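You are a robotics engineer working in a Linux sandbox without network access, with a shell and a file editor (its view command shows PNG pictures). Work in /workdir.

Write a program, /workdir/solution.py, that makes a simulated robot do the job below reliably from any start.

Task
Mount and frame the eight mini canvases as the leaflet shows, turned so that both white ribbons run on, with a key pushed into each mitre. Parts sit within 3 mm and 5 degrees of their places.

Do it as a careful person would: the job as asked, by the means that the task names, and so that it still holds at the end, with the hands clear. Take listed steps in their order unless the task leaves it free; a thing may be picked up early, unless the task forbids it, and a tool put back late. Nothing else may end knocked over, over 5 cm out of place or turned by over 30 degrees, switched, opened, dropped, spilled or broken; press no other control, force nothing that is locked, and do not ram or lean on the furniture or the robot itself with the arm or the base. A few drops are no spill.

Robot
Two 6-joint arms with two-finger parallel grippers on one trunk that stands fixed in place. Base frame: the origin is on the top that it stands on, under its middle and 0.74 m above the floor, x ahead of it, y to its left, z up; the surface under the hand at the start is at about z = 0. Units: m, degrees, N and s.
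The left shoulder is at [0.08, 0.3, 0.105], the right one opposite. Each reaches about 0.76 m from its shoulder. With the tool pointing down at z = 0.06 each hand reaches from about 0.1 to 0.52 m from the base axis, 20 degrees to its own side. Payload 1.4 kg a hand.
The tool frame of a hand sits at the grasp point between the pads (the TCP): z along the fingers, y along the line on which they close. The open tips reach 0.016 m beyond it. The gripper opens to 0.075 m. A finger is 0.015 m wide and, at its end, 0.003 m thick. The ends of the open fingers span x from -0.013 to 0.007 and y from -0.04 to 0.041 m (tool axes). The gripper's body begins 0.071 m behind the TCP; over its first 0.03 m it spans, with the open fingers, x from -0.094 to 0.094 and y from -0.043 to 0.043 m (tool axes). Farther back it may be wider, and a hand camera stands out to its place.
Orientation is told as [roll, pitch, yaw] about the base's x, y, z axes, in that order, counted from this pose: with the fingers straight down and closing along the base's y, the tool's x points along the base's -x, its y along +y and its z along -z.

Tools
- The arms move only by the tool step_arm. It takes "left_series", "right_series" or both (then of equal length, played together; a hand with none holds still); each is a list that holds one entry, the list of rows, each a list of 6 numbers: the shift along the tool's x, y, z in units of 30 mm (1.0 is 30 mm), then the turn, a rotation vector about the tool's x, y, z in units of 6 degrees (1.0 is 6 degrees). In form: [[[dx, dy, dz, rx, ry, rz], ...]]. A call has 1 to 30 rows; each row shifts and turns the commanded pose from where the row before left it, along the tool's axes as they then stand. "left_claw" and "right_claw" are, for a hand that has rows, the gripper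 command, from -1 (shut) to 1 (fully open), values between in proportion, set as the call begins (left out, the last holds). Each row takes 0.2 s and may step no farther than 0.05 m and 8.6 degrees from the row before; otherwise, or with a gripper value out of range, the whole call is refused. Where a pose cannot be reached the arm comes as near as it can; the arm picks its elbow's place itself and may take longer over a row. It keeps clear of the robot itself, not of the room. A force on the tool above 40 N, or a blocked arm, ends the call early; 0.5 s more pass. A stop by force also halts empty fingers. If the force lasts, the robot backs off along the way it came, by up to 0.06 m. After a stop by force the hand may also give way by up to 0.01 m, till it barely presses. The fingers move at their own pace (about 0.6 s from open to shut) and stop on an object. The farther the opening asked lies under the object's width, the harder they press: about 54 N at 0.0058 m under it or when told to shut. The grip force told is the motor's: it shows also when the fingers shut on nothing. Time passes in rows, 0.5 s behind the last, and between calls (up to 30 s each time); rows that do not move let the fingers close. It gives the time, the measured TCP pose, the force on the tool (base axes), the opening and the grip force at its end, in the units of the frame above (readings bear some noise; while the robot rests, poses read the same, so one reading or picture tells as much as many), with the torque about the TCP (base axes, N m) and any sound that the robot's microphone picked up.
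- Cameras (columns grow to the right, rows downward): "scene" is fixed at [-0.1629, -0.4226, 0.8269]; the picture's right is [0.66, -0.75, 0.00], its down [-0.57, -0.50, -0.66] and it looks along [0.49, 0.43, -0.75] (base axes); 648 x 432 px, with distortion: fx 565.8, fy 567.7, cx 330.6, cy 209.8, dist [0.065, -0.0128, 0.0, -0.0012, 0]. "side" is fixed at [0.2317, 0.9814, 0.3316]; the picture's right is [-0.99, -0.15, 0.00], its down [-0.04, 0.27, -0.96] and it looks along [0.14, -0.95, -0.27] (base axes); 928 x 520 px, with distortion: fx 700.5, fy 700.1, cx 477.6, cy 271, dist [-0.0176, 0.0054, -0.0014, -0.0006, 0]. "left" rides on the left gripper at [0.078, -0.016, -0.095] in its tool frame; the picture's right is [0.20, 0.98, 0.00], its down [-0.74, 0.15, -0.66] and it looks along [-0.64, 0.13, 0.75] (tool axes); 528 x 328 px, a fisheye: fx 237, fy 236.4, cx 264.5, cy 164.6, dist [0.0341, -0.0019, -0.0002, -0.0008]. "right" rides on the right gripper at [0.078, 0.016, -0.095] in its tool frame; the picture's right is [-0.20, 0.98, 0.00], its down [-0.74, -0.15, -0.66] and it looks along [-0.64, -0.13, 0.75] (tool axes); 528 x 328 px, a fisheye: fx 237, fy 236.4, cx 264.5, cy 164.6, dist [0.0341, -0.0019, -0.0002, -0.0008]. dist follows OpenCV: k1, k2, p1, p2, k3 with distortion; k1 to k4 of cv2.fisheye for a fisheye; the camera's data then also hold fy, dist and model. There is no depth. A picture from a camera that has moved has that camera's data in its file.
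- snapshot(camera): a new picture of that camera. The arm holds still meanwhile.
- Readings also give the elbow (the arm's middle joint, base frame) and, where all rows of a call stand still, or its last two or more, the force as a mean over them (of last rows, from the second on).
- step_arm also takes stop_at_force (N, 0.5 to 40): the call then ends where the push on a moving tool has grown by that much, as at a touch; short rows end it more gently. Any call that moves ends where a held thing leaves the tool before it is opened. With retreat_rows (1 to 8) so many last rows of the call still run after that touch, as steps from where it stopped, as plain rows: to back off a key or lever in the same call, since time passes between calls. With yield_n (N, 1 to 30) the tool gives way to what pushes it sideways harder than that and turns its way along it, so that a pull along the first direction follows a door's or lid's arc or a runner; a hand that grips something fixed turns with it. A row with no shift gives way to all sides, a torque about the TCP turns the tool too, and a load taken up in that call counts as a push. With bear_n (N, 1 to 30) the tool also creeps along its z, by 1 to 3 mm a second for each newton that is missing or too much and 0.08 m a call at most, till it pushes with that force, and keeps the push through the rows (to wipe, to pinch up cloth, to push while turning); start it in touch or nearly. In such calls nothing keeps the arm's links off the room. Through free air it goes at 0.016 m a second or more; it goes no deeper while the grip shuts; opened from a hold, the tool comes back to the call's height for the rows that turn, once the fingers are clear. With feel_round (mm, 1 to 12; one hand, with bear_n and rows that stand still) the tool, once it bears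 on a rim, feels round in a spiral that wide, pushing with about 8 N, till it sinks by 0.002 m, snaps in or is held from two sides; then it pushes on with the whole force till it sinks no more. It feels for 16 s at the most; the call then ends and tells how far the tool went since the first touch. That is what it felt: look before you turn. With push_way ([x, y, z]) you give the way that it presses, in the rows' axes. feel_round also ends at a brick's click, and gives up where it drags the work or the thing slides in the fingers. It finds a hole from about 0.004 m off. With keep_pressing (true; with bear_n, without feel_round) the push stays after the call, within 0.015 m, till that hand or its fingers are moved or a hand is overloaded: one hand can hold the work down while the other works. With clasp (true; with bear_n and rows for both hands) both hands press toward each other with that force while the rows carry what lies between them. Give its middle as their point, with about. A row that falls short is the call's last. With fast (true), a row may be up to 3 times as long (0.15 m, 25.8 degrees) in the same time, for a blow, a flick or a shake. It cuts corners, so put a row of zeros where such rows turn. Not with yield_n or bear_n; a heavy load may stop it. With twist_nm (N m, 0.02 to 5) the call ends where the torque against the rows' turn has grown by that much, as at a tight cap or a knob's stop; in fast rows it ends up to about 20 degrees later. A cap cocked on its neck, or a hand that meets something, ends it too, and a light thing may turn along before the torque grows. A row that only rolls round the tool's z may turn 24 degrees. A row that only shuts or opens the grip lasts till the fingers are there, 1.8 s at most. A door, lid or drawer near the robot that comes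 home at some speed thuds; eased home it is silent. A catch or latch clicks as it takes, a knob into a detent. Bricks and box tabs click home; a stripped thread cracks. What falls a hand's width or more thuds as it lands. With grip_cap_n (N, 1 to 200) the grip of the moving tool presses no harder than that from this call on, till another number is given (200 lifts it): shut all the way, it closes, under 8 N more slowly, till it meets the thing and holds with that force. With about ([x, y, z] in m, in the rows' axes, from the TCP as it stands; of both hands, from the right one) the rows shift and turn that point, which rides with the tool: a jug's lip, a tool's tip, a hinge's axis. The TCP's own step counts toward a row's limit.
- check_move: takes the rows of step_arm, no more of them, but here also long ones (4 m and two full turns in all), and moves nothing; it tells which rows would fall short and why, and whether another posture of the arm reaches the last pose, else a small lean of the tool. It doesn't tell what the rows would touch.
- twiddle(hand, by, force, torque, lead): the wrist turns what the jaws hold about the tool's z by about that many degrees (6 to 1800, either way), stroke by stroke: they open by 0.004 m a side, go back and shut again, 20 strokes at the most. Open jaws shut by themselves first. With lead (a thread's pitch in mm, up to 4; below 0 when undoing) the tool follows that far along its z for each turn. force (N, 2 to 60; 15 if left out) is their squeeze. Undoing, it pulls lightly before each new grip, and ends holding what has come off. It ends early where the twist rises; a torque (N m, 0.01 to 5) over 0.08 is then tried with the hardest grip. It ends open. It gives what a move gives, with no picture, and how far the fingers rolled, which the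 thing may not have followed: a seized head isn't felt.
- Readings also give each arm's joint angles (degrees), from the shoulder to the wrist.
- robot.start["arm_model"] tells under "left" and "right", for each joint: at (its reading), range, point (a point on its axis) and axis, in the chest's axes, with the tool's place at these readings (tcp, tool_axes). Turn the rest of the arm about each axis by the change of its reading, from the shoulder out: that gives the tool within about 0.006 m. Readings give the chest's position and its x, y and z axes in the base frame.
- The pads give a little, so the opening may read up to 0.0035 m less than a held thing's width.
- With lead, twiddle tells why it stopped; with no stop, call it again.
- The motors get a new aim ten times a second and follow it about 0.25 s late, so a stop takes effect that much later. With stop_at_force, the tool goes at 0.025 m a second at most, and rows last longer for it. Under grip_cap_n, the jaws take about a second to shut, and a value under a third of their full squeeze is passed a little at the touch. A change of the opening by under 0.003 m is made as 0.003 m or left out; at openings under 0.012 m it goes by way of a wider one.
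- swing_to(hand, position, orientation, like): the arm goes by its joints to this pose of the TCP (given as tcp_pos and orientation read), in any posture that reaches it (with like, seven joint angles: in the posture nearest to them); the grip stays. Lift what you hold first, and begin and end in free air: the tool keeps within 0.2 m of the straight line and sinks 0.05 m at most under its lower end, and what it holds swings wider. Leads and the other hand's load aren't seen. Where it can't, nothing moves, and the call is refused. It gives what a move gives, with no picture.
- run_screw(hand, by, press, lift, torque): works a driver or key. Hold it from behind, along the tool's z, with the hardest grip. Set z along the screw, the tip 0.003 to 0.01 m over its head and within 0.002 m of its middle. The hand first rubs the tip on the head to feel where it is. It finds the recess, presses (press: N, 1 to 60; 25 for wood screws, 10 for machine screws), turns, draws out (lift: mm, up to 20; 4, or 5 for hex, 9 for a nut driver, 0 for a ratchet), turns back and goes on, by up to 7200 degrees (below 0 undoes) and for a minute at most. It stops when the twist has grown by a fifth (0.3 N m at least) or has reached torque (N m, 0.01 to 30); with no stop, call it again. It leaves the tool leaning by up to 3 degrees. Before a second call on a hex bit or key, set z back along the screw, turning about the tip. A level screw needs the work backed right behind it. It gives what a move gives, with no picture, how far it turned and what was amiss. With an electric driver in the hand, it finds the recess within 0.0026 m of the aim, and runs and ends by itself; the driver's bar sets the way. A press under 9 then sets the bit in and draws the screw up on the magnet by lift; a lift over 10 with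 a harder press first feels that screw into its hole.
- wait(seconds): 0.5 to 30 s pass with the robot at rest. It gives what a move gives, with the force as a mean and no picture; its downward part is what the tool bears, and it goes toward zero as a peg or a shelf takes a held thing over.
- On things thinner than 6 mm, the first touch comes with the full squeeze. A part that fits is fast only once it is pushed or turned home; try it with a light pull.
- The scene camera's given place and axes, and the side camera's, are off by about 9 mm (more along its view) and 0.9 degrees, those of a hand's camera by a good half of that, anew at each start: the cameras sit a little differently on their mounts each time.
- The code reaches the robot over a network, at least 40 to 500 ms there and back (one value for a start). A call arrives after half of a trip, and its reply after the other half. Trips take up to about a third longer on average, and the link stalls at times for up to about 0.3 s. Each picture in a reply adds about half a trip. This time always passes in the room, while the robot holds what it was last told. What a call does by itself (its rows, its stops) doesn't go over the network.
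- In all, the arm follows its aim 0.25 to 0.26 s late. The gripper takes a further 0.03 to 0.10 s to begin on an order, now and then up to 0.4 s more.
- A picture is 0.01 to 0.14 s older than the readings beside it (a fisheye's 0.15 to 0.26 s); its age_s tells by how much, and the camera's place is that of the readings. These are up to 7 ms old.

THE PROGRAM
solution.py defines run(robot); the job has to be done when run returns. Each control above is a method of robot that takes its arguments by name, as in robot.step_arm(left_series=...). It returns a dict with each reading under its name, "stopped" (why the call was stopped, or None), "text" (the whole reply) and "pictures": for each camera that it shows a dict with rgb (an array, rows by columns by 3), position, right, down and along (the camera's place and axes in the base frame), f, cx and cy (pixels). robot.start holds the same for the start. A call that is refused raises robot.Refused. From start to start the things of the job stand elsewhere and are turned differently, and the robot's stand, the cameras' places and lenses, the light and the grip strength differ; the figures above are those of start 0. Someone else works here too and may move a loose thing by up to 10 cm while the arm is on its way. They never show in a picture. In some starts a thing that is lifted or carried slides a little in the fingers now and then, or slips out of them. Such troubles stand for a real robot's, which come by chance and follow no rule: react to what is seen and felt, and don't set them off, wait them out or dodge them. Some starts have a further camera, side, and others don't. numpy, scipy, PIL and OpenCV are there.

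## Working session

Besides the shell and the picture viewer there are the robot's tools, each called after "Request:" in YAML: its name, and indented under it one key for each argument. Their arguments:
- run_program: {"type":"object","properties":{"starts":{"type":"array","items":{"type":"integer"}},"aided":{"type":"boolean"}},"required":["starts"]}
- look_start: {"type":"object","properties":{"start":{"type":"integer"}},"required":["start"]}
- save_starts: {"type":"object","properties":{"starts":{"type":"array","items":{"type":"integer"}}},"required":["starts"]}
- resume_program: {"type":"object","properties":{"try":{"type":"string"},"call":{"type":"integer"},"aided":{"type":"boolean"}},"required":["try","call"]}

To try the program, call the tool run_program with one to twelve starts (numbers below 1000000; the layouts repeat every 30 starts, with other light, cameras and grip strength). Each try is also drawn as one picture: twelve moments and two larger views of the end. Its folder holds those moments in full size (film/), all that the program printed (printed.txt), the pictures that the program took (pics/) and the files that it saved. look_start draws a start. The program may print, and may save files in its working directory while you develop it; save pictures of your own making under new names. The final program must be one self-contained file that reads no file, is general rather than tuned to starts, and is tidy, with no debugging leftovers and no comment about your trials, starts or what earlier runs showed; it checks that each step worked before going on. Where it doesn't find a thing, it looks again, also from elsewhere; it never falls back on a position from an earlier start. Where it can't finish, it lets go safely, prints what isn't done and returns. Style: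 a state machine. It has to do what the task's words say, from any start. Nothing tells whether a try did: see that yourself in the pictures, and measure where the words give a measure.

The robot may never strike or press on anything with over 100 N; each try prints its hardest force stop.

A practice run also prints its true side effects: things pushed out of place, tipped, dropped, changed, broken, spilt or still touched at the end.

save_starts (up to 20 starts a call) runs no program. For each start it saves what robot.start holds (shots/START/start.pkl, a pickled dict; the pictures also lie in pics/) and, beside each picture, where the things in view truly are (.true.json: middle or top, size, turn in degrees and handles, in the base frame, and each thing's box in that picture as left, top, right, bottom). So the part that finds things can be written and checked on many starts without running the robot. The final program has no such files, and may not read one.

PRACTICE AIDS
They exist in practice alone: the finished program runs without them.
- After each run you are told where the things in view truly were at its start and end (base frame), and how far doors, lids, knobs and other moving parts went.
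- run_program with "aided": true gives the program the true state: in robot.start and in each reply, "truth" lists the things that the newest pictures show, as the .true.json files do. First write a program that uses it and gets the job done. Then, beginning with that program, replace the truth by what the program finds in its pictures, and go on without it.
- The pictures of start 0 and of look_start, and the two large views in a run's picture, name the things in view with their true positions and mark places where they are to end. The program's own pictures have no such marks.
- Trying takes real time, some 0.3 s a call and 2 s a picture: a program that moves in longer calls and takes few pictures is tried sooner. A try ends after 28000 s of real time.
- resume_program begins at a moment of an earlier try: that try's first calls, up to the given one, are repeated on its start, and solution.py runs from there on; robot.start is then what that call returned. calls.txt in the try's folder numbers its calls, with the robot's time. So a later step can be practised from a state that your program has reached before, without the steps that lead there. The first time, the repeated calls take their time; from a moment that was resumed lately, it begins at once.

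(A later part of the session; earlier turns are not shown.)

```bash
cd /workdir && ls -la src dev && wc -l src/*.py && cat src/a_geometry.py src/b_kinematics.py
```

```text
dev:
total 186132
drwxr-xr-x 2 agent agent      4096 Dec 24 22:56 .
drwxr-xr-x 9 agent agent      4096 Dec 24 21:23 ..
-rw-r--r-- 1 agent agent       737 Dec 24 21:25 b1.py
-rw-r--r-- 1 agent agent      3167 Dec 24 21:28 b2.py
-rw-r--r-- 1 agent agent      1410 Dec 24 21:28 b3.py
-rw-r--r-- 1 agent agent       689 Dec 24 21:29 b4.py
-rw-r--r-- 1 agent agent      2730 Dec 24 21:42 ba.py
-rw-r--r-- 1 agent agent      2251 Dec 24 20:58 base0.py
-rw-r--r-- 1 agent agent      2379 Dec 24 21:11 base1.py
-rw-r--r-- 1 agent agent      1560 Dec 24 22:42 bf.py
-rw-r--r-- 1 agent agent      1362 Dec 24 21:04 boards.pkl
-rw-r--r-- 1 agent agent       976 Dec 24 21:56 build.py
-rw-r--r-- 1 agent agent      5022 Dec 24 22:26 bundle.py
-rw-r--r-- 1 agent agent       713 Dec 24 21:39 c1.py
-rw-r--r-- 1 agent agent   3381845 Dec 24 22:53 col.pkl
-rw-r--r-- 1 agent agent      1169 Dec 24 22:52 col.py
-rw-r--r-- 1 agent agent       763 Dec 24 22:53 col2.py
-rw-r--r-- 1 agent agent      1847 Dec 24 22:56 det.py
-rw-r--r-- 1 agent agent       512 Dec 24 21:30 e1.py
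-rw-r--r-- 1 agent agent      2646 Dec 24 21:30 e2.py
-rw-r--r-- 1 agent agent      1521 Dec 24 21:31 e3.py
-rw-r--r-- 1 agent agent       908 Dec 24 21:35 e4.py
-rw-r--r-- 1 agent agent       722 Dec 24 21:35 e5.py
-rw-r--r-- 1 agent agent      3467 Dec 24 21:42 e6.py
-rw-r--r-- 1 agent agent      2178 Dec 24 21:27 f1.py
-rw-r--r-- 1 agent agent       677 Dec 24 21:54 fake.py
-rw-r--r-- 1 agent agent       954 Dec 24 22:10 feas.py
-rw-r--r-- 1 agent agent     40052 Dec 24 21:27 finger.pkl
-rw-r--r-- 1 agent agent      1635 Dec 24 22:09 harness.py
-rw-r--r-- 1 agent agent      3426 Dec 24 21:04 kin0.py
-rw-r--r-- 1 agent agent     61904 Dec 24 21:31 lag.npy
-rw-r--r-- 1 agent agent       759 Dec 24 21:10 layouts.py
-rw-r--r-- 1 agent agent       395 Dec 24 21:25 m.py
-rw-r--r-- 1 agent agent       718 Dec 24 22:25 nud.py
-rw-r--r-- 1 agent agent      1015 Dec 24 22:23 over.py
-rw-r--r-- 1 agent agent      1820 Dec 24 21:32 p1.py
-rw-r--r-- 1 agent agent      3545 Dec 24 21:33 p2.py
-rw-r--r-- 1 agent agent      1295 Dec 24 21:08 plot.py
-rw-r--r-- 1 agent agent    282175 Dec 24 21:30 poses.pkl
-rw-r--r-- 1 agent agent       520 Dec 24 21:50 q1.py
-rw-r--r-- 1 agent agent       778 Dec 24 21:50 q2.py
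-rw-r--r-- 1 agent agent      1031 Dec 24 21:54 q3.py
-rw-r--r-- 1 agent agent       637 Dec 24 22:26 q4.py
-rw-r--r-- 1 agent agent      1104 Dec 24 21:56 replay.py
-rw-r--r-- 1 agent agent       996 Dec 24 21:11 rough.py
-rw-r--r-- 1 agent agent      1787 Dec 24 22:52 scenes.py
-rw-r--r-- 1 agent agent       412 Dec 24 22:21 shots.py
-rw-r--r-- 1 agent agent      1671 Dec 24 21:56 sim.py
-rw-r--r-- 1 agent agent       882 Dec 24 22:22 states.py
-rw-r--r-- 1 agent agent       942 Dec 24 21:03 t1.py
-rw-r--r-- 1 agent agent      1475 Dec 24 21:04 t2.py
-rw-r--r-- 1 agent agent       551 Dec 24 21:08 t3.py
-rw-r--r-- 1 agent agent       635 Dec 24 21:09 t4.py
-rw-r--r-- 1 agent agent      1446 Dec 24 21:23 t5.py
-rw-r--r-- 1 agent agent 186584639 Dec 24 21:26 views.pkl
-rw-r--r-- 1 agent agent      1377 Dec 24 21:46 vis.py
-rw-r--r-- 1 agent agent      2172 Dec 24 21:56 x1.py
-rw-r--r-- 1 agent agent       963 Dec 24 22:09 x2.py
-rw-r--r-- 1 agent agent      1443 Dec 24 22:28 x3.py
-rw-r--r-- 1 agent agent      1150 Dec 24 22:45 x4.py
-rw-r--r-- 1 agent agent      4780 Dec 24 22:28 xcommon.py

src:
total 116
drwxr-xr-x 2 agent agent  4096 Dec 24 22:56 .
drwxr-xr-x 9 agent agent  4096 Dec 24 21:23 ..
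-rw-r--r-- 1 agent agent  2836 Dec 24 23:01 a_geometry.py
-rw-r--r-- 1 agent agent  3544 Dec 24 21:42 b_kinematics.py
-rw-r--r-- 1 agent agent 18743 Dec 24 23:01 c_vision.py
-rw-r--r-- 1 agent agent  7064 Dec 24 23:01 d_shapes.py
-rw-r--r-- 1 agent agent  9819 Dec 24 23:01 e_arm.py
-rw-r--r-- 1 agent agent  3249 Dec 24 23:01 f_belief.py
-rw-r--r-- 1 agent agent  4859 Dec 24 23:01 g_scene.py
-rw-r--r-- 1 agent agent 13881 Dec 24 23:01 h_planner.py
-rw-r--r-- 1 agent agent  4280 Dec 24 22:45 i_hands.py
-rw-r--r-- 1 agent agent 10465 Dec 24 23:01 j_views.py
-rw-r--r-- 1 agent agent  8911 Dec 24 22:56 k_finder.py
  110 src/a_geometry.py
   76 src/b_kinematics.py
  365 src/c_vision.py
  134 src/d_shapes.py
  190 src/e_arm.py
   75 src/f_belief.py
  107 src/g_scene.py
  256 src/h_planner.py
  100 src/i_hands.py
  185 src/j_views.py
  146 src/k_finder.py
 1744 total
import collections
import contextlib
import functools
import itertools

import cv2
import numpy as np
from scipy.linalg import block_diag
from scipy.spatial import ConvexHull
from scipy.spatial.transform import Rotation

MM = 1e-3
DEG = np.pi / 180


# --------------------------------------------------------------------------------------
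# Rigid motions (4 x 4 matrices)
# --------------------------------------------------------------------------------------

def pose(position=(0, 0, 0), rotation=None):
    T = np.eye(4)
    T[:3, 3] = position
    if rotation is not None:
        T[:3, :3] = rotation
    return T


def turn(axis, angle):
    """A turn about the x (0), y (1) or z (2) axis; an array of angles gives an array of turns."""
    T = np.zeros(np.shape(angle) + (4, 4))
    i, j = (axis + 1) % 3, (axis + 2) % 3
    T[..., axis, axis] = T[..., 3, 3] = 1
    T[..., i, i] = T[..., j, j] = np.cos(angle)
    T[..., j, i] = np.sin(angle)
    T[..., i, j] = -T[..., j, i]
    return T


def shift(x=0.0, y=0.0, z=0.0):
    return pose((x, y, z))


def flat(x, y, yaw, z=0.0):
    """A level pose."""
    return shift(x, y, z) @ turn(2, yaw)


def inv(T):
    return pose(-T[:3, :3].T @ T[:3, 3], T[:3, :3].T)


def apply(T, points):
    """Moves points by a pose, or by each of an array of poses."""
    return np.asarray(points) @ T[..., :3, :3].swapaxes(-1, -2) + (T[:, None, :3, 3] if T.ndim > 2 else T[:3, 3])


def from_vector(v):
    """A pose from a shift and a rotation vector."""
    return pose(v[:3], cv2.Rodrigues(np.array(v[3:6], float))[0])


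def from_vectors(shifts, turns):
    """Poses from arrays of shifts and of rotation vectors."""
    T = np.tile(np.eye(4), (len(shifts), 1, 1))
    T[:, :3, 3], T[:, :3, :3] = shifts, Rotation.from_rotvec(turns).as_matrix()
    return T


def to_vector(T):
    return np.r_[T[:3, 3], Rotation.from_matrix(T[:3, :3]).as_rotvec()]


def yaw_of(T):
    return np.arctan2(T[1, 0] - T[0, 1], T[0, 0] + T[1, 1])


def tilt_of(T):
    return np.arccos(np.clip(T[2, 2], -1, 1))


def wrap(angle, period=2 * np.pi):
    return (angle + period / 2) % period - period / 2


def unit(v):
    return v / (np.linalg.norm(v, axis=-1, keepdims=True) + 1e-12)


def cross_matrix(v):
    return np.array([[0, -v[2], v[1]], [v[2], 0, -v[0]], [-v[1], v[0], 0]])


def carry_over(T):
    """Takes a small motion, told in the frame T, to the frame that T is given in."""
    A = np.zeros((6, 6))
    A[:3, :3] = A[3:, 3:] = T[:3, :3]
    A[:3, 3:] = cross_matrix(T[:3, 3]) @ T[:3, :3]
    return A


def spread(shifts_mm, turns_deg):
    """The covariance of a small motion with these standard deviations."""
    return np.diag(np.r_[np.broadcast_to(shifts_mm, 3) * MM, np.broadcast_to(turns_deg, 3) * DEG] ** 2)


def orthonormal(M):
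    U, _, Vt = np.linalg.svd(M)
    return U @ Vt


# --------------------------------------------------------------------------------------
# The arms' kinematics. `side` is +1 for the left arm and -1 for the right one
# --------------------------------------------------------------------------------------

DOWN = turn(1, np.pi)  # the tool's axes at roll = pitch = yaw = 0
UPPER_ARM, FOREARM, FOREARM_DROP, WRIST = 0.264, 0.245, 0.06, 0.074
WRIST_TO_TOOL = np.array([0.044, 0.0, 0.1663])
JOINT_AXES = (2, 1, 1, 1, 0, 2)
JOINT_STEPS = ((0, 0, 0), (0.02, 0, 0), (0, 0, UPPER_ARM), (-FOREARM_DROP, 0, FOREARM), (0, 0, WRIST), (0, 0, 0))
JOINT_LOW = np.array([-148, -88, 2, -88, 2, -118]) * DEG
JOINT_HIGH = np.array([173, 118, 175, 88, 178, 118]) * DEG


def shoulder(side):
    return np.array([0.06, 0.3 * side, 0.105])


def joint_signs(side):
    return np.array([-side, 1, 1, 1, -side, -side])


def links(q, side):
    """The frames of the six joints and of the tool, for joint angles of shape (..., 6)."""
    angles = (q - (0, 0, 0, 0, np.pi / 2, 0)) * joint_signs(side)
    T, frames = pose(shoulder(side)), []
    for j in range(6):
        T = T @ pose(JOINT_STEPS[j]) @ turn(JOINT_AXES[j], angles[..., j])
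        frames.append(T)
    return frames + [T @ pose(WRIST_TO_TOOL)]


def forward(q, side):
    return links(q, side)[-1]


def backward(T, side):
    """Joint angles for tool poses of shape (..., 4, 4); NaN where the arm is too short."""
    R = T[..., :3, :3]
    wrist = T[..., :3, 3] - R @ WRIST_TO_TOOL - shoulder(side)
    heading = np.arctan2(wrist[..., 1], wrist[..., 0])
    M = turn(2, -heading)[..., :3, :3] @ R
    lean = -np.arcsin(np.clip(M[..., 1, 2], -1, 1))
    pitch = np.arctan2(M[..., 0, 2], M[..., 2, 2]) % (2 * np.pi)
    rest = (turn(0, -lean) @ turn(1, -pitch))[..., :3, :3] @ M
    roll = np.arctan2(rest[..., 1, 0], rest[..., 0, 0])
    out = np.hypot(wrist[..., 0], wrist[..., 1]) - JOINT_STEPS[1][0] - WRIST * np.sin(pitch)
    up = wrist[..., 2] - WRIST * np.cos(pitch)
    lower = np.hypot(FOREARM, FOREARM_DROP)
    cosine = (out ** 2 + up ** 2 - UPPER_ARM ** 2 - lower ** 2) / (2 * UPPER_ARM * lower)
    bend = np.arccos(np.where(abs(cosine) < 1, cosine, np.nan))
    lift = np.arctan2(out, up) - np.arctan2(lower * np.sin(bend), UPPER_ARM + lower * np.cos(bend))
    elbow = bend + np.arctan2(FOREARM_DROP, FOREARM)
    return np.stack([-side * heading, lift, elbow, pitch - lift - elbow, np.pi / 2 - side * lean, -side * roll], -1)


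def jacobian(q, side, point=None):
    """How a point of the hand (the TCP if none is given) shifts and turns with each joint."""
    frames = links(q, side)
    point = frames[-1][:3, 3] if point is None else point
    axes = np.array([f[:3, a] for f, a in zip(frames, JOINT_AXES)]) * joint_signs(side)[:, None]
    return np.hstack([np.cross(axes, point - np.array([f[:3, 3] for f in frames[:6]])), axes]).T


def weight_torques(q, side):
    """Roughly what the arm's own weight puts on each joint (N m)."""
    frames = links(q, side)
    masses = ((1, (0, 0, 0.13), 1.2), (2, (-0.05, 0, 0.12), 1.0), (4, (0, 0, 0), 0.85), (6, (-0.035, 0, -0.09), 0.8))
    torques = np.zeros(np.shape(q))
    for link, centre, mass in masses:
        centre = frames[link][..., :3, :3] @ np.array(centre) + frames[link][..., :3, 3]
        for j in range(1, min(link, 5) + 1):
            lever, axis = centre - frames[j][..., :3, 3], frames[j][..., :3, JOINT_AXES[j]]
            torques[..., j] += 9.81 * mass * (lever[..., 0] * axis[..., 1] - lever[..., 1] * axis[..., 0])
    return torques * joint_signs(side)
```

```bash
cd /workdir && cat src/c_vision.py src/d_shapes.py
```

```text
# --------------------------------------------------------------------------------------
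# Pictures, and fitting solid models to their edges
# --------------------------------------------------------------------------------------

MATERIALS = {  # rough colours of upward and of upright faces
    "table": ((125, 130, 130), (125, 130, 130)),
    "finger": ((42, 42, 40), (42, 42, 40)),
    "board": ((58, 58, 56), (25, 25, 25)),
    "pale": ((222, 195, 140), (145, 118, 75)),
    "dowel": ((95, 70, 55), (45, 30, 22)),
    "bar": ((185, 140, 80), (105, 75, 38)),
    "hole": ((70, 48, 22), (70, 48, 22)),
    "key": ((85, 65, 55), (40, 31, 27)),
    "purple": ((105, 55, 160), (62, 30, 98)),
    "blue": ((40, 90, 195), (20, 48, 115)),
    "teal": ((30, 135, 145), (14, 78, 85)),
    "green": ((65, 155, 60), (36, 90, 32)),
    "pink": ((215, 110, 165), (135, 65, 100)),
    "red": ((185, 42, 42), (110, 22, 24)),
    "orange": ((225, 120, 45), (135, 68, 22)),
    "yellow": ((215, 195, 28), (130, 115, 14)),
}
GLARE = 0.8  # how far blur carries the bright side over an edge (pixels at full contrast)
CHROMA = 1.0  # the extra weight of hue over brightness when edges are compared


class Picture:
    """One picture with its lens. `pose` is where the camera is taken to be."""

    def __init__(self, data):
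        self.rgb = np.asarray(data["rgb"], np.float32)
        axes = np.array([data["right"], data["down"], data["along"]], float).T
        self.pose = pose(data["position"], orthonormal(axes))
        self.focal = np.array([data["f"], data.get("fy", data["f"])], float)
        self.centre = np.array([data["cx"], data["cy"]], float)
        self.dist = np.array(data.get("dist", np.zeros(5)), float)
        self.fisheye = data.get("model") == "fisheye"
        self.size = np.array(self.rgb.shape[1::-1])
        self.slopes = {}

    def project(self, points):
        """Pixels of points in the camera's axes."""
        x, y, z, k = points[..., 0], points[..., 1], points[..., 2], self.dist
        if self.fisheye:
            r = np.hypot(x, y) + 1e-12
            t = np.arctan2(r, z)
            s = np.minimum(t * t, 2.5)
            m = t * (1 + s * (k[0] + s * (k[1] + s * (k[2] + s * k[3])))) / r
            return np.stack([x * m, y * m], -1) * self.focal + self.centre
        z = np.maximum(z, 1e-6)
        x, y = np.clip(x / z, -1.8, 1.8), np.clip(y / z, -1.8, 1.8)
        s = x * x + y * y
        m = 1 + np.minimum(s, 2) * (k[0] + np.minimum(s, 2) * (k[1] + s * k[4]))
        u = x * m + 2 * k[2] * x * y + k[3] * (s + 2 * x * x)
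        v = y * m + 2 * k[3] * x * y + k[2] * (s + 2 * y * y)
        return np.stack([u, v], -1) * self.focal + self.centre

    def rays(self, pixels):
        """Unit rays, in the camera's axes, through pixels."""
        n, k = (np.asarray(pixels, float) - self.centre) / self.focal, self.dist
        if self.fisheye:
            t = r = np.linalg.norm(n, axis=-1, keepdims=True) + 1e-12
            for _ in range(4):
                s = np.minimum(t * t, 2.5)
                t = r / (1 + s * (k[0] + s * (k[1] + s * (k[2] + s * k[3]))))
            return np.concatenate([n * np.sin(t) / r, np.cos(t)], -1)
        rays = np.concatenate([n, np.ones_like(n[..., :1])], -1)
        for _ in range(6):
            rays[..., :2] -= (self.project(rays) - self.centre) / self.focal - n
        return unit(rays)

    def pixels(self, points):
        """Pixels of points in the base frame."""
        return self.project(apply(inv(self.pose), points))

    def inside(self, pixels, margin=3):
        ok = ((pixels >= margin) & (pixels <= self.size - 1 - margin)).all(-1)
        if self.fisheye:
            ok &= np.linalg.norm(pixels - self.centre, axis=-1) < self.size[0] / 2 - 6 - margin
        return ok

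    def sample(self, pixels, image=None):
        """Colours at an array (rows, columns, 2) of pixels."""
        pixels = pixels.astype(np.float32)
        return cv2.remap(self.rgb if image is None else image, pixels[..., 0], pixels[..., 1],
                         cv2.INTER_LINEAR, borderMode=cv2.BORDER_REPLICATE)

    def lookup(self, pixels, image):
        """The image's values at the nearest pixels; those outside it take its border's."""
        columns, rows = (np.clip(pixels[..., i] + 0.5, 0, self.size[i] - 1).astype(int) for i in (0, 1))
        return image[rows, columns]

    def lattice(self, step):
        """The middles of squares of step by step pixels."""
        return np.stack(np.meshgrid(*(np.arange(0, n, step) + (step - 1) / 2 for n in self.size)), -1)

    def slope(self, blur):
        """The colours' gradients along columns and rows."""
        if blur not in self.slopes:
            soft = cv2.GaussianBlur(self.rgb, (0, 0), blur)
            self.slopes[blur] = [cv2.Sobel(soft, -1, a, 1 - a, ksize=1) * (1.25 * blur) for a in (1, 0)]
        return self.slopes[blur]


class Convex:
    """A convex solid of one material."""

    def __init__(self, corners, material):
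        self.corners = corners = np.array(corners, float)
        planes = np.unique(ConvexHull(corners).equations.round(7), axis=0)
        self.normals, self.offsets = planes[:, :3], planes[:, 3]
        self.middle = (corners.min(0) + corners.max(0)) / 2
        self.radius = np.linalg.norm(corners - self.middle, axis=1).max()
        self.top, self.side = np.array(MATERIALS[material], np.float32)

    def hit(self, origin, rays):
        """Which rays meet the solid, how far away, and the normals there."""
        rate = rays @ self.normals.T
        depth = -(self.normals @ origin + self.offsets) / np.where(rate == 0, 1e-12, rate)
        entering = np.where(rate < 0, depth, -np.inf)
        enter, leave = entering.max(1), np.where(rate < 0, np.inf, depth).min(1)
        met = (enter < leave) & (enter > 0)
        return met, enter[met], self.normals[entering[met].argmax(1)]


class Shape:
    """Convex solids, and points with directions along the edges that pictures can show.

    `landmarks` are those of the points without which a match would be ambiguous.
    """

    def __init__(self):
        self.solids = []
        self.bounds = np.zeros((0, 4))
        self.points = np.zeros((0, 3))
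        self.tangents = np.zeros((0, 3))
        self.landmarks = []

    def solid(self, corners, material):
        solid = Convex(corners, material)
        self.solids.append(solid)
        self.bounds = np.vstack([self.bounds, np.r_[solid.middle, solid.radius]])

    def edge(self, a, b, spacing):
        a, b = np.array(a, float), np.array(b, float)
        n = max(1, int(round(np.linalg.norm(b - a) / spacing)))
        self.points = np.vstack([self.points, a + np.outer((np.arange(n) + 1) / (n + 1), b - a)])
        self.tangents = np.vstack([self.tangents, np.tile(unit(b - a), (n, 1))])

    def ring(self, outline, z, spacing):
        for a, b in zip(outline, np.roll(outline, -1, 0)):
            self.edge((*a, z), (*b, z), spacing)

    def uprights(self, outline, bottom, top, spacing):
        for corner in outline:
            self.edge((*corner, bottom), (*corner, top), spacing)

    def prism(self, outline, bottom, top, material, spacing=None):
        """An upright convex prism; with a spacing, its edges are looked for."""
        self.solid([(*c, z) for c in outline for z in (bottom, top)], material)
        if spacing:
            self.ring(outline, bottom, spacing)
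            self.ring(outline, top, spacing)
            self.uprights(outline, bottom, top, spacing)


@functools.cache
def skin(shape, count, margin=0.0):
    """The corners of a shape's hull, and points spread over it, each with its normal times its area."""
    corners = np.vstack([solid.corners for solid in shape.solids])
    corners = corners[ConvexHull(corners).vertices]
    corners = corners + margin * np.sign(corners - (corners.min(0) + corners.max(0)) / 2)
    hull = ConvexHull(corners)
    faces = corners[hull.simplices]
    areas = np.linalg.norm(np.cross(faces[:, 1] - faces[:, 0], faces[:, 2] - faces[:, 0]), axis=1) / 2
    chosen = np.searchsorted(np.cumsum(areas), (np.arange(count) + 0.5) / count * areas.sum())
    u, v = (np.outer(np.arange(count), (0.7548777, 0.5698403)) % 1).T
    shares = np.stack([1 - np.sqrt(u), np.sqrt(u) * (1 - v), np.sqrt(u) * v], 1)
    return corners, np.einsum("nk,nkc->nc", shares, faces[chosen]), hull.equations[chosen, :3] * areas.sum() / count


def rectangle(half_x, half_y, x=0.0, y=0.0):
    return np.array([(1, 1), (-1, 1), (-1, -1), (1, -1)]) * (half_x, half_y) + (x, y)


def circle(radius, x=0.0, y=0.0, corners=12):
    a = np.arange(corners) * 2 * np.pi / corners
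    return np.stack([x + radius * np.cos(a), y + radius * np.sin(a)], 1)


def look_along(camera, rays, things):
    """Casts rays (camera's axes) at (shape, pose) things. Gives depths and expected colours."""
    depth = np.full(len(rays), np.inf)
    colours = np.tile(np.array(MATERIALS["table"][0], np.float32), (len(rays), 1))
    if not len(rays):
        return depth, colours
    rays = rays @ camera[:3, :3].T
    axis = unit(rays.mean(0))
    cone = np.arccos(np.clip((rays @ axis).min(), -1, 1))
    for shape, T in things:
        middles = apply(T, shape.bounds[:, :3]) - camera[:3, 3]
        ratio = shape.bounds[:, 3] / np.linalg.norm(middles, axis=1)
        spans, middles = np.where(ratio < 1, np.arcsin(np.minimum(ratio, 1)), np.pi), unit(middles)
        origin = (camera[:3, 3] - T[:3, 3]) @ T[:3, :3]
        for i in np.flatnonzero(np.arccos(np.clip(middles @ axis, -1, 1)) < cone + spans):
            index, solid = np.flatnonzero(rays @ middles[i] > np.cos(spans[i])), shape.solids[i]
            if len(index):
                met, far, normals = solid.hit(origin, rays[index] @ T[:3, :3])
                nearer = far < depth[index[met]]
                index, up = index[met][nearer], np.clip(normals[nearer] @ T[2, :3], 0, 1)[:, None] ** 2
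                depth[index] = far[nearer]
                colours[index] = up * solid.top + (1 - up) * solid.side
    return depth, colours


PROFILE = np.arange(-3.25, 3.3, 0.5)


class Outline:
    """The edges of a shape that should show in a picture, each with its step in colour."""

    def __init__(self, picture, shape, T, others):
        seen = inv(picture.pose) @ T
        points, tangents = apply(seen, shape.points), shape.tangents @ seen[:3, :3].T
        pixels = picture.project(points)
        along = picture.project(points + 1e-4 * tangents) - pixels
        things = [(shape, T)] + list(others)
        distance = np.linalg.norm(points, axis=1)
        length = np.linalg.norm(along, axis=1) / 1e-4 * distance
        keep = np.flatnonzero(picture.inside(pixels) & (length > 0.25 * picture.focal[0]) & (points[:, 2] > 0))
        depth, _ = look_along(picture.pose, unit(points[keep]), things)
        keep = keep[depth > distance[keep] - 0.6 * MM]
        normals = unit(along[keep])[:, ::-1] * (1, -1)
        across = pixels[keep, None] + PROFILE[:, None] * normals[:, None]
        _, colours = look_along(picture.pose, picture.rays(across.reshape(-1, 2)), things)
        colours = colours.reshape(len(keep), len(PROFILE), 3)
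        middle = len(PROFILE) // 2
        step = colours[:, middle] - colours[:, middle - 1]
        hue = unit(step + CHROMA * (step - step.mean(1, keepdims=True)))
        steps = np.einsum("npc,nc->np", np.diff(colours, axis=1), hue)
        fine = np.linspace(-2, 2, 41)
        blurred = steps @ np.exp(-0.5 * ((PROFILE[1:, None] - 0.25 - fine) / 1.15) ** 2)
        bias = fine[blurred.argmax(1)]
        good = (np.linalg.norm(step, axis=1) > 12) & (abs(bias) < 1.5) & (blurred.max(1) > 10)
        self.picture, self.index = picture, keep[good]
        self.points, self.landmarks = shape.points[self.index], np.isin(self.index, shape.landmarks)
        self.normals, self.hue, self.bias = normals[good], hue[good], bias[good]
        self.strength = blurred.max(1)[good]
        self.noise = 0.35 + 0.6 * abs(self.bias) + 6 / self.strength

    def place(self, T):
        """The edges' pixels with the shape at T, and their rates (6, edges, 2) under small motions."""
        seen = inv(self.picture.pose) @ T
        moved = apply(seen, self.points) + 1e-5 * np.vstack([np.zeros(3), seen[:3, :3].T])[:, None]
        pixels = self.picture.project(moved)
        rates = (pixels[1:] - pixels[0]) / 1e-5
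        turns = np.cross(self.points.T[:, :, None], rates, axis=0)
        return pixels[0], np.concatenate([rates, turns])

    def scores(self, pixels, blur):
        """How well the picture shows each edge at (trials, edges, 2) pixels, from about 0 to 1."""
        dx, dy = (self.picture.sample(pixels, g) for g in self.picture.slope(blur))
        weights = (self.hue / (0.6 * self.strength + 5)[:, None]).astype(np.float32)
        step = np.einsum("tnc,nc->tn", dx, weights * self.normals[:, :1].astype(np.float32))
        step += np.einsum("tnc,nc->tn", dy, weights * self.normals[:, 1:].astype(np.float32))
        return np.clip(step, -0.3, 1)

    def search(self, pixels, reach):
        """The offset of the best edge near each pixel, and whether there is one."""
        offsets = np.arange(-reach - 2, reach + 2.1, 0.5)
        across = pixels[:, None] + offsets[:, None] * self.normals[:, None]
        aside = self.normals[:, None, ::-1] * (1, -1)
        colours = sum(self.picture.sample(across + s * aside) for s in (-1, 0, 1)) / 3
        values = np.einsum("npc,nc->np", colours, self.hue)
        rise = (values[:, 3:] + values[:, 2:-1] - values[:, 1:-2] - values[:, :-3]) * 1.3
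        places = offsets[2:-3] + 0.25
        left, mid, right = rise[:, :-2], rise[:, 1:-1], rise[:, 2:]
        worth = np.minimum(mid / self.strength[:, None], 0.8)
        worth *= np.exp(-0.5 * ((places - self.bias[:, None]) / reach) ** 2)
        worth[(mid < left) | (mid < right)] = -1
        rows, best = np.arange(len(pixels)), worth.argmax(1)
        left, mid, right = left[rows, best], mid[rows, best], right[rows, best]
        fraction = np.clip((left - right) / np.minimum(left - 2 * mid + right, -1e-6), -1, 1)
        found = (worth[rows, best] > 0) & (mid > np.maximum(5, 0.2 * self.strength))
        before, after = (np.einsum("nc,nc->n", colours[rows, best + i], abs(self.hue)) + 1 for i in (0, 5))
        contrast = abs(after - before) / (after + before) * self.hue.sum(1) / abs(self.hue).sum(1)
        return places[best] + 0.25 * fraction - self.bias + GLARE * contrast, found


class Fit:
    """Brings shapes onto a picture's edges.

    `bodies` are (shape, guessed pose) pairs and `covariance` is that of their small motions,
    each in its own axes. `others` only hide things. `motion` is the result, `shares` tell
    how much of each outline was found and `counts` how many edge points that is.
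    """

    def __init__(self, picture, bodies, covariance, others=()):
        self.picture, self.bodies, self.others = picture, bodies, list(others)
        self.covariance = covariance
        self.motion = np.zeros(6 * len(bodies))
        self.information = np.zeros_like(covariance)
        self.shares, self.counts = np.zeros(len(bodies)), np.zeros(len(bodies), int)
        self.errors = {}
        self.trace()
        if self.outlines:
            self.seek()
            for reaches in ((4, 2.5), (1.5, 1.5)):
                self.trace()
                for reach in reaches:
                    self.refine(reach)

    def pose(self, i=0):
        return self.bodies[i][1] @ from_vector(self.motion[6 * i:6 * i + 6])

    def trace(self):
        placed = [(shape, self.pose(i)) for i, (shape, _) in enumerate(self.bodies)]
        outlines = {i: Outline(self.picture, *body, placed[:i] + placed[i + 1:] + self.others)
                    for i, body in enumerate(placed)}
        self.outlines = {i: outline for i, outline in outlines.items() if len(outline.points) >= 5}

    def seek(self):
        """Where the guess may be many pixels off, tries random motions, from coarse to fine."""
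        placed = {i: outline.place(self.pose(i)) for i, outline in self.outlines.items()}
        values, axes = np.linalg.eigh(self.covariance)
        root = axes * np.sqrt(np.maximum(values, 0))
        rates = {i: np.einsum("kj,knc->jnc", root[6 * i:6 * i + 6], placed[i][1]) for i in placed}
        width = np.sqrt(np.median(np.concatenate([(r ** 2).sum((0, 2)) for r in rates.values()])))
        total = sum(len(outline.points) for outline in self.outlines.values())
        chance, best, scale = np.random.default_rng(0), np.zeros((1, len(root))), 1.2
        while width * scale > 1.6:
            blur = min((1.5, 2.5, 4, 6), key=lambda b: abs(b - 0.4 * width * scale))
            n = int(np.clip(60 * width * scale, 200, 1200))
            trials = best[chance.integers(len(best), size=n)] + scale * chance.normal(size=(n, len(root)))
            trials[:len(best)] = best
            scores = sum(outline.scores(placed[i][0] + np.tensordot(trials, rates[i], 1), blur).sum(1)
                         for i, outline in self.outlines.items()) / total
            best, scale = trials[np.argsort(-scores)[:5]], 0.42 * scale
        self.motion = root @ best[0]

    def refine(self, reach):
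        edges = {}
        for i, outline in self.outlines.items():
            pixels, rates = outline.place(self.pose(i))
            offsets, found = outline.search(pixels, reach)
            slopes = np.einsum("knc,nc->nk", rates, outline.normals)
            edges[i] = offsets + slopes @ self.motion[6 * i:6 * i + 6], slopes, found
        for scale in (reach, reach / 1.5, reach / 2):
            self.information, pull = np.zeros_like(self.covariance), np.zeros_like(self.motion)
            for i, (targets, slopes, found) in edges.items():
                block = slice(6 * i, 6 * i + 6)
                misses = targets - slopes @ self.motion[block]
                weights = 0.5 * found / self.outlines[i].noise ** 2 / (1 + (misses / (0.7 * scale)) ** 2) ** 2
                self.information[block, block] = slopes.T @ (slopes * weights[:, None])
                pull[block] = slopes.T @ (weights * targets)
            identity = np.eye(len(pull))
            self.motion = np.linalg.solve(self.covariance @ self.information + identity, self.covariance @ pull)
        self.shares[:], self.counts[:] = 0, 0
        for i, (targets, slopes, found) in edges.items():
            self.errors[i] = np.where(found, targets - slopes @ self.motion[6 * i:6 * i + 6], 9.0)
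            matched, landmarks = abs(self.errors[i]) < 1.0, self.outlines[i].landmarks
            self.counts[i] = matched.sum()
            self.shares[i] = min(matched.mean(), 1.4 * matched[landmarks].mean() if landmarks.sum() > 5 else 1)


# --------------------------------------------------------------------------------------
# The kit and the hand as solid models. A part's origin is the middle of its underside
# --------------------------------------------------------------------------------------

BOARD_HALF, BOARD_TOP = (0.095, 0.160), 0.014
JIG_HALF, JIG_TOP, CLEAT_TOP, CLEAT_WIDTH = (0.1063, 0.1712), 0.0053, 0.0126, 0.0098
PLINTH_HALF, PLINTH_TOP, BLOCK_HALF, BLOCK_TOP = 0.021, 0.0223, 0.0161, 0.0293
DOWEL_RADIUS, DOWEL_TOP = 0.004, 0.031
BLOCKS = list(itertools.product((0.0325, -0.0325), (0.0975, 0.0325, -0.0325, -0.0975)))
DOWELS = [(a * x, b * y) for x, y in ((0.0825, 0.090), (0.035, 0.1475)) for a in (1, -1) for b in (1, -1)]
FRAME_HALF = (0.0825, 0.1475)  # to the bars' middle lines
BAR_MITRE = {"long bar": 0.147, "short bar": 0.082}  # from a bar's middle to that of a mitre
BAR_HALF_WIDTH, BAR_HEIGHT, MITRE_GAP, HOLE_RADIUS = 0.01292, 0.01985, 0.00013, 0.00456
BAR_HALF_LENGTH = {"long bar": 0.160, "short bar": 0.095}
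BAR_HOLE = {"long bar": 0.090, "short bar": 0.035}
SLOT_INSET = 0.00405  # from the middle of a mitre toward the frame's inside
SLOT_HALF, SLOT_WAIST, SLOT_FLOOR = (0.0122, 0.0070), 0.0037, 0.010
CANVAS_HALF, CANVAS_HEIGHT, CANVAS_SEAT = 0.0248, 0.0154, 0.022
KEY_HALF, KEY_WAIST, KEY_HEIGHT = (0.01187, 0.0064), 0.0035, 0.0178

# The leaflet's picture, seen from the robot: the far row, then the near one, from left to right.
# With each colour, how far its ribbon runs off the canvas's x axis at one edge, the middle and the other edge (mm).
RIBBONS = {"purple": (-17, -6, 8), "blue": (15, 15, 11), "teal": (2, -12, -16), "green": (-15, -7, 7),
           "pink": (-15, -10, 3), "red": (13, 14, 13), "orange": (4, -10, -15), "yellow": (-14, -4, 10)}
COLOURS = list(RIBBONS)

# Cross-sections of a finger: height, front edge, back edge, inner face, outer face (tool axes).
FINGER = np.array([(16, 7, -4.4, 0.2, 2.76), (6.2, 6.9, -13.5, 0.06, 4.57), (-11, 7, -28.8, 0.94, 7.56),
                   (-43, 7, -58, 2.96, 20.9), (-64, 7, -62, 3.5, 24)]) * MM
FINGER_TIP = 0.016
FULL_OPENING = 0.075


def seats(kind, colour=None):
    """The places, in the board's axes, that such a part may take."""
    if kind == "canvas":
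        return [flat(*BLOCKS[COLOURS.index(colour)], -90 * DEG, CANVAS_SEAT)]
    if kind == "long bar":
        return [flat(a * FRAME_HALF[0], 0, -a * 90 * DEG, BOARD_TOP) for a in (1, -1)]
    if kind == "short bar":
        return [flat(0, b * FRAME_HALF[1], (1 - b) * 90 * DEG, BOARD_TOP) for b in (1, -1)]
    x, y = np.add(FRAME_HALF, (BAR_MITRE["short bar"], BAR_MITRE["long bar"])) / 2 - SLOT_INSET * np.sqrt(0.5)
    return [flat(a * x, b * y, -a * b * 45 * DEG + flip, BOARD_TOP + SLOT_FLOOR)
            for a in (1, -1) for b in (1, -1) for flip in (0, np.pi)]


@functools.cache
def board_shape():
    shape = Shape()
    shape.prism(rectangle(*BOARD_HALF), JIG_TOP, BOARD_TOP, "board")
    shape.ring(rectangle(*BOARD_HALF), BOARD_TOP, 8 * MM)
    for x, y in BLOCKS:
        shape.prism(rectangle(PLINTH_HALF, PLINTH_HALF, x, y), BOARD_TOP, PLINTH_TOP, "board", 14 * MM)
        shape.prism(rectangle(BLOCK_HALF, BLOCK_HALF, x, y), PLINTH_TOP, BLOCK_TOP, "pale", 8 * MM)
    for x, y in DOWELS:
        shape.prism(circle(DOWEL_RADIUS, x, y), BOARD_TOP, DOWEL_TOP - MM, "dowel")
        shape.ring(circle(DOWEL_RADIUS, x, y), BOARD_TOP, 5 * MM)
        shape.uprights(circle(DOWEL_RADIUS, x, y), BOARD_TOP, DOWEL_TOP - MM, 5 * MM)
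    shape.prism(rectangle(*JIG_HALF), 0, JIG_TOP, "pale", 30 * MM)
    half = CLEAT_WIDTH / 2
    for a in (1, -1):
        for cleat in (rectangle(half, 0.120, a * (JIG_HALF[0] - half)),
                      rectangle(0.060, half, 0, a * (JIG_HALF[1] - half))):
            shape.prism(cleat, JIG_TOP, CLEAT_TOP, "pale")
            shape.ring(cleat, CLEAT_TOP, 25 * MM)
    return shape


@functools.cache
def bar_shape(kind):
    """A mitred bar along x, with its outer edge at +y, two holes and half a slot in each mitre."""
    shape, width = Shape(), BAR_HALF_WIDTH
    along, inward = unit(np.array([1.0, 1.0])), unit(np.array([-1.0, 1.0]))
    middle = np.array([BAR_MITRE[kind], 0])
    face, slot = middle + MITRE_GAP * inward, middle - SLOT_INSET * along
    neck, back = slot + MITRE_GAP * inward, slot + SLOT_HALF[0] * inward
    end = np.array([(face[0] - face[1] - width, -width), neck - SLOT_WAIST * along, back - SLOT_HALF[1] * along,
                    back + SLOT_HALF[1] * along, neck + SLOT_WAIST * along, (face[0] - face[1] + width, width)])
    plain = end[2, 0]
    shape.prism(rectangle(plain, width), 0, BAR_HEIGHT, "bar")
    for sign in (1, -1):
        for piece in ([(plain, -width), *end[:3]], [end[2], end[3], (end[3, 0], width), (plain, width)],
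                      [*end[3:], (end[3, 0], width)]):
            shape.prism(np.array(piece) * (sign, 1), 0, BAR_HEIGHT, "bar")
        shape.prism(end[1:5] * (sign, 1), 0, SLOT_FLOOR, "bar")
        corners = end * (sign, 1)
        for a, b in itertools.pairwise(corners):
            shape.edge((*a, BAR_HEIGHT), (*b, BAR_HEIGHT), 2 * MM)
        shape.edge((*corners[0], 0), (*corners[-1], 0), 4 * MM)
        shape.uprights(corners[[0, -1]], 0, BAR_HEIGHT, 4 * MM)
        hole = circle(HOLE_RADIUS, sign * BAR_HOLE[kind])
        shape.prism(hole, BAR_HEIGHT - 0.1 * MM, BAR_HEIGHT + 0.01 * MM, "hole")
        shape.ring(hole, BAR_HEIGHT, 5 * MM)
    for (x, y), z in itertools.product(end[[0, -1]], (0, BAR_HEIGHT)):
        shape.edge((-x, y, z), (x, y, z), 6 * MM)
    shape.landmarks = np.flatnonzero(np.hypot(abs(shape.points[:, 0]) - BAR_HOLE[kind], shape.points[:, 1]) < 0.006)
    return shape


@functools.cache
def canvas_shape(colour):
    shape = Shape()
    shape.prism(rectangle(CANVAS_HALF, CANVAS_HALF), 0, CANVAS_HEIGHT, colour, 4 * MM)
    return shape


@functools.cache
def key_shape():
    shape, (x, y) = Shape(), KEY_HALF
    outline = np.array([(x, y), (0, KEY_WAIST), (-x, y), (-x, -y), (0, -KEY_WAIST), (x, -y)])
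    shape.prism(outline[[0, 1, 4, 5]], 0, KEY_HEIGHT, "key")
    shape.prism(outline[1:5], 0, KEY_HEIGHT, "key")
    shape.ring(outline, 0, 2.5 * MM)
    shape.ring(outline, KEY_HEIGHT, 2.5 * MM)
    shape.uprights(outline, 0, KEY_HEIGHT, 3 * MM)
    return shape


@functools.cache
def hand_shape(opening):
    shape = Shape()
    for sign in (1, -1):
        levels = np.array([[(front, inner, z), (front, outer, z), (back, outer, z), (back, inner, z)]
                           for z, front, back, inner, outer in FINGER])
        levels = (levels + (0, opening / 2, 0)) * (1, sign, 1)
        for lower, upper in itertools.pairwise(levels):
            shape.solid(np.vstack([lower, upper]), "finger")
        for level, corner in itertools.product(range(3), (0, 1, 3)):
            shape.edge(levels[level, corner], levels[level + 1, corner], 3 * MM if level else 2 * MM)
        shape.edge(levels[0, 0], levels[0, 1], 0.7 * MM)
    shape.solid(list(itertools.product((-0.094, 0.009), (-0.065, 0.065), (-0.058, -0.075))), "finger")
    return shape
```

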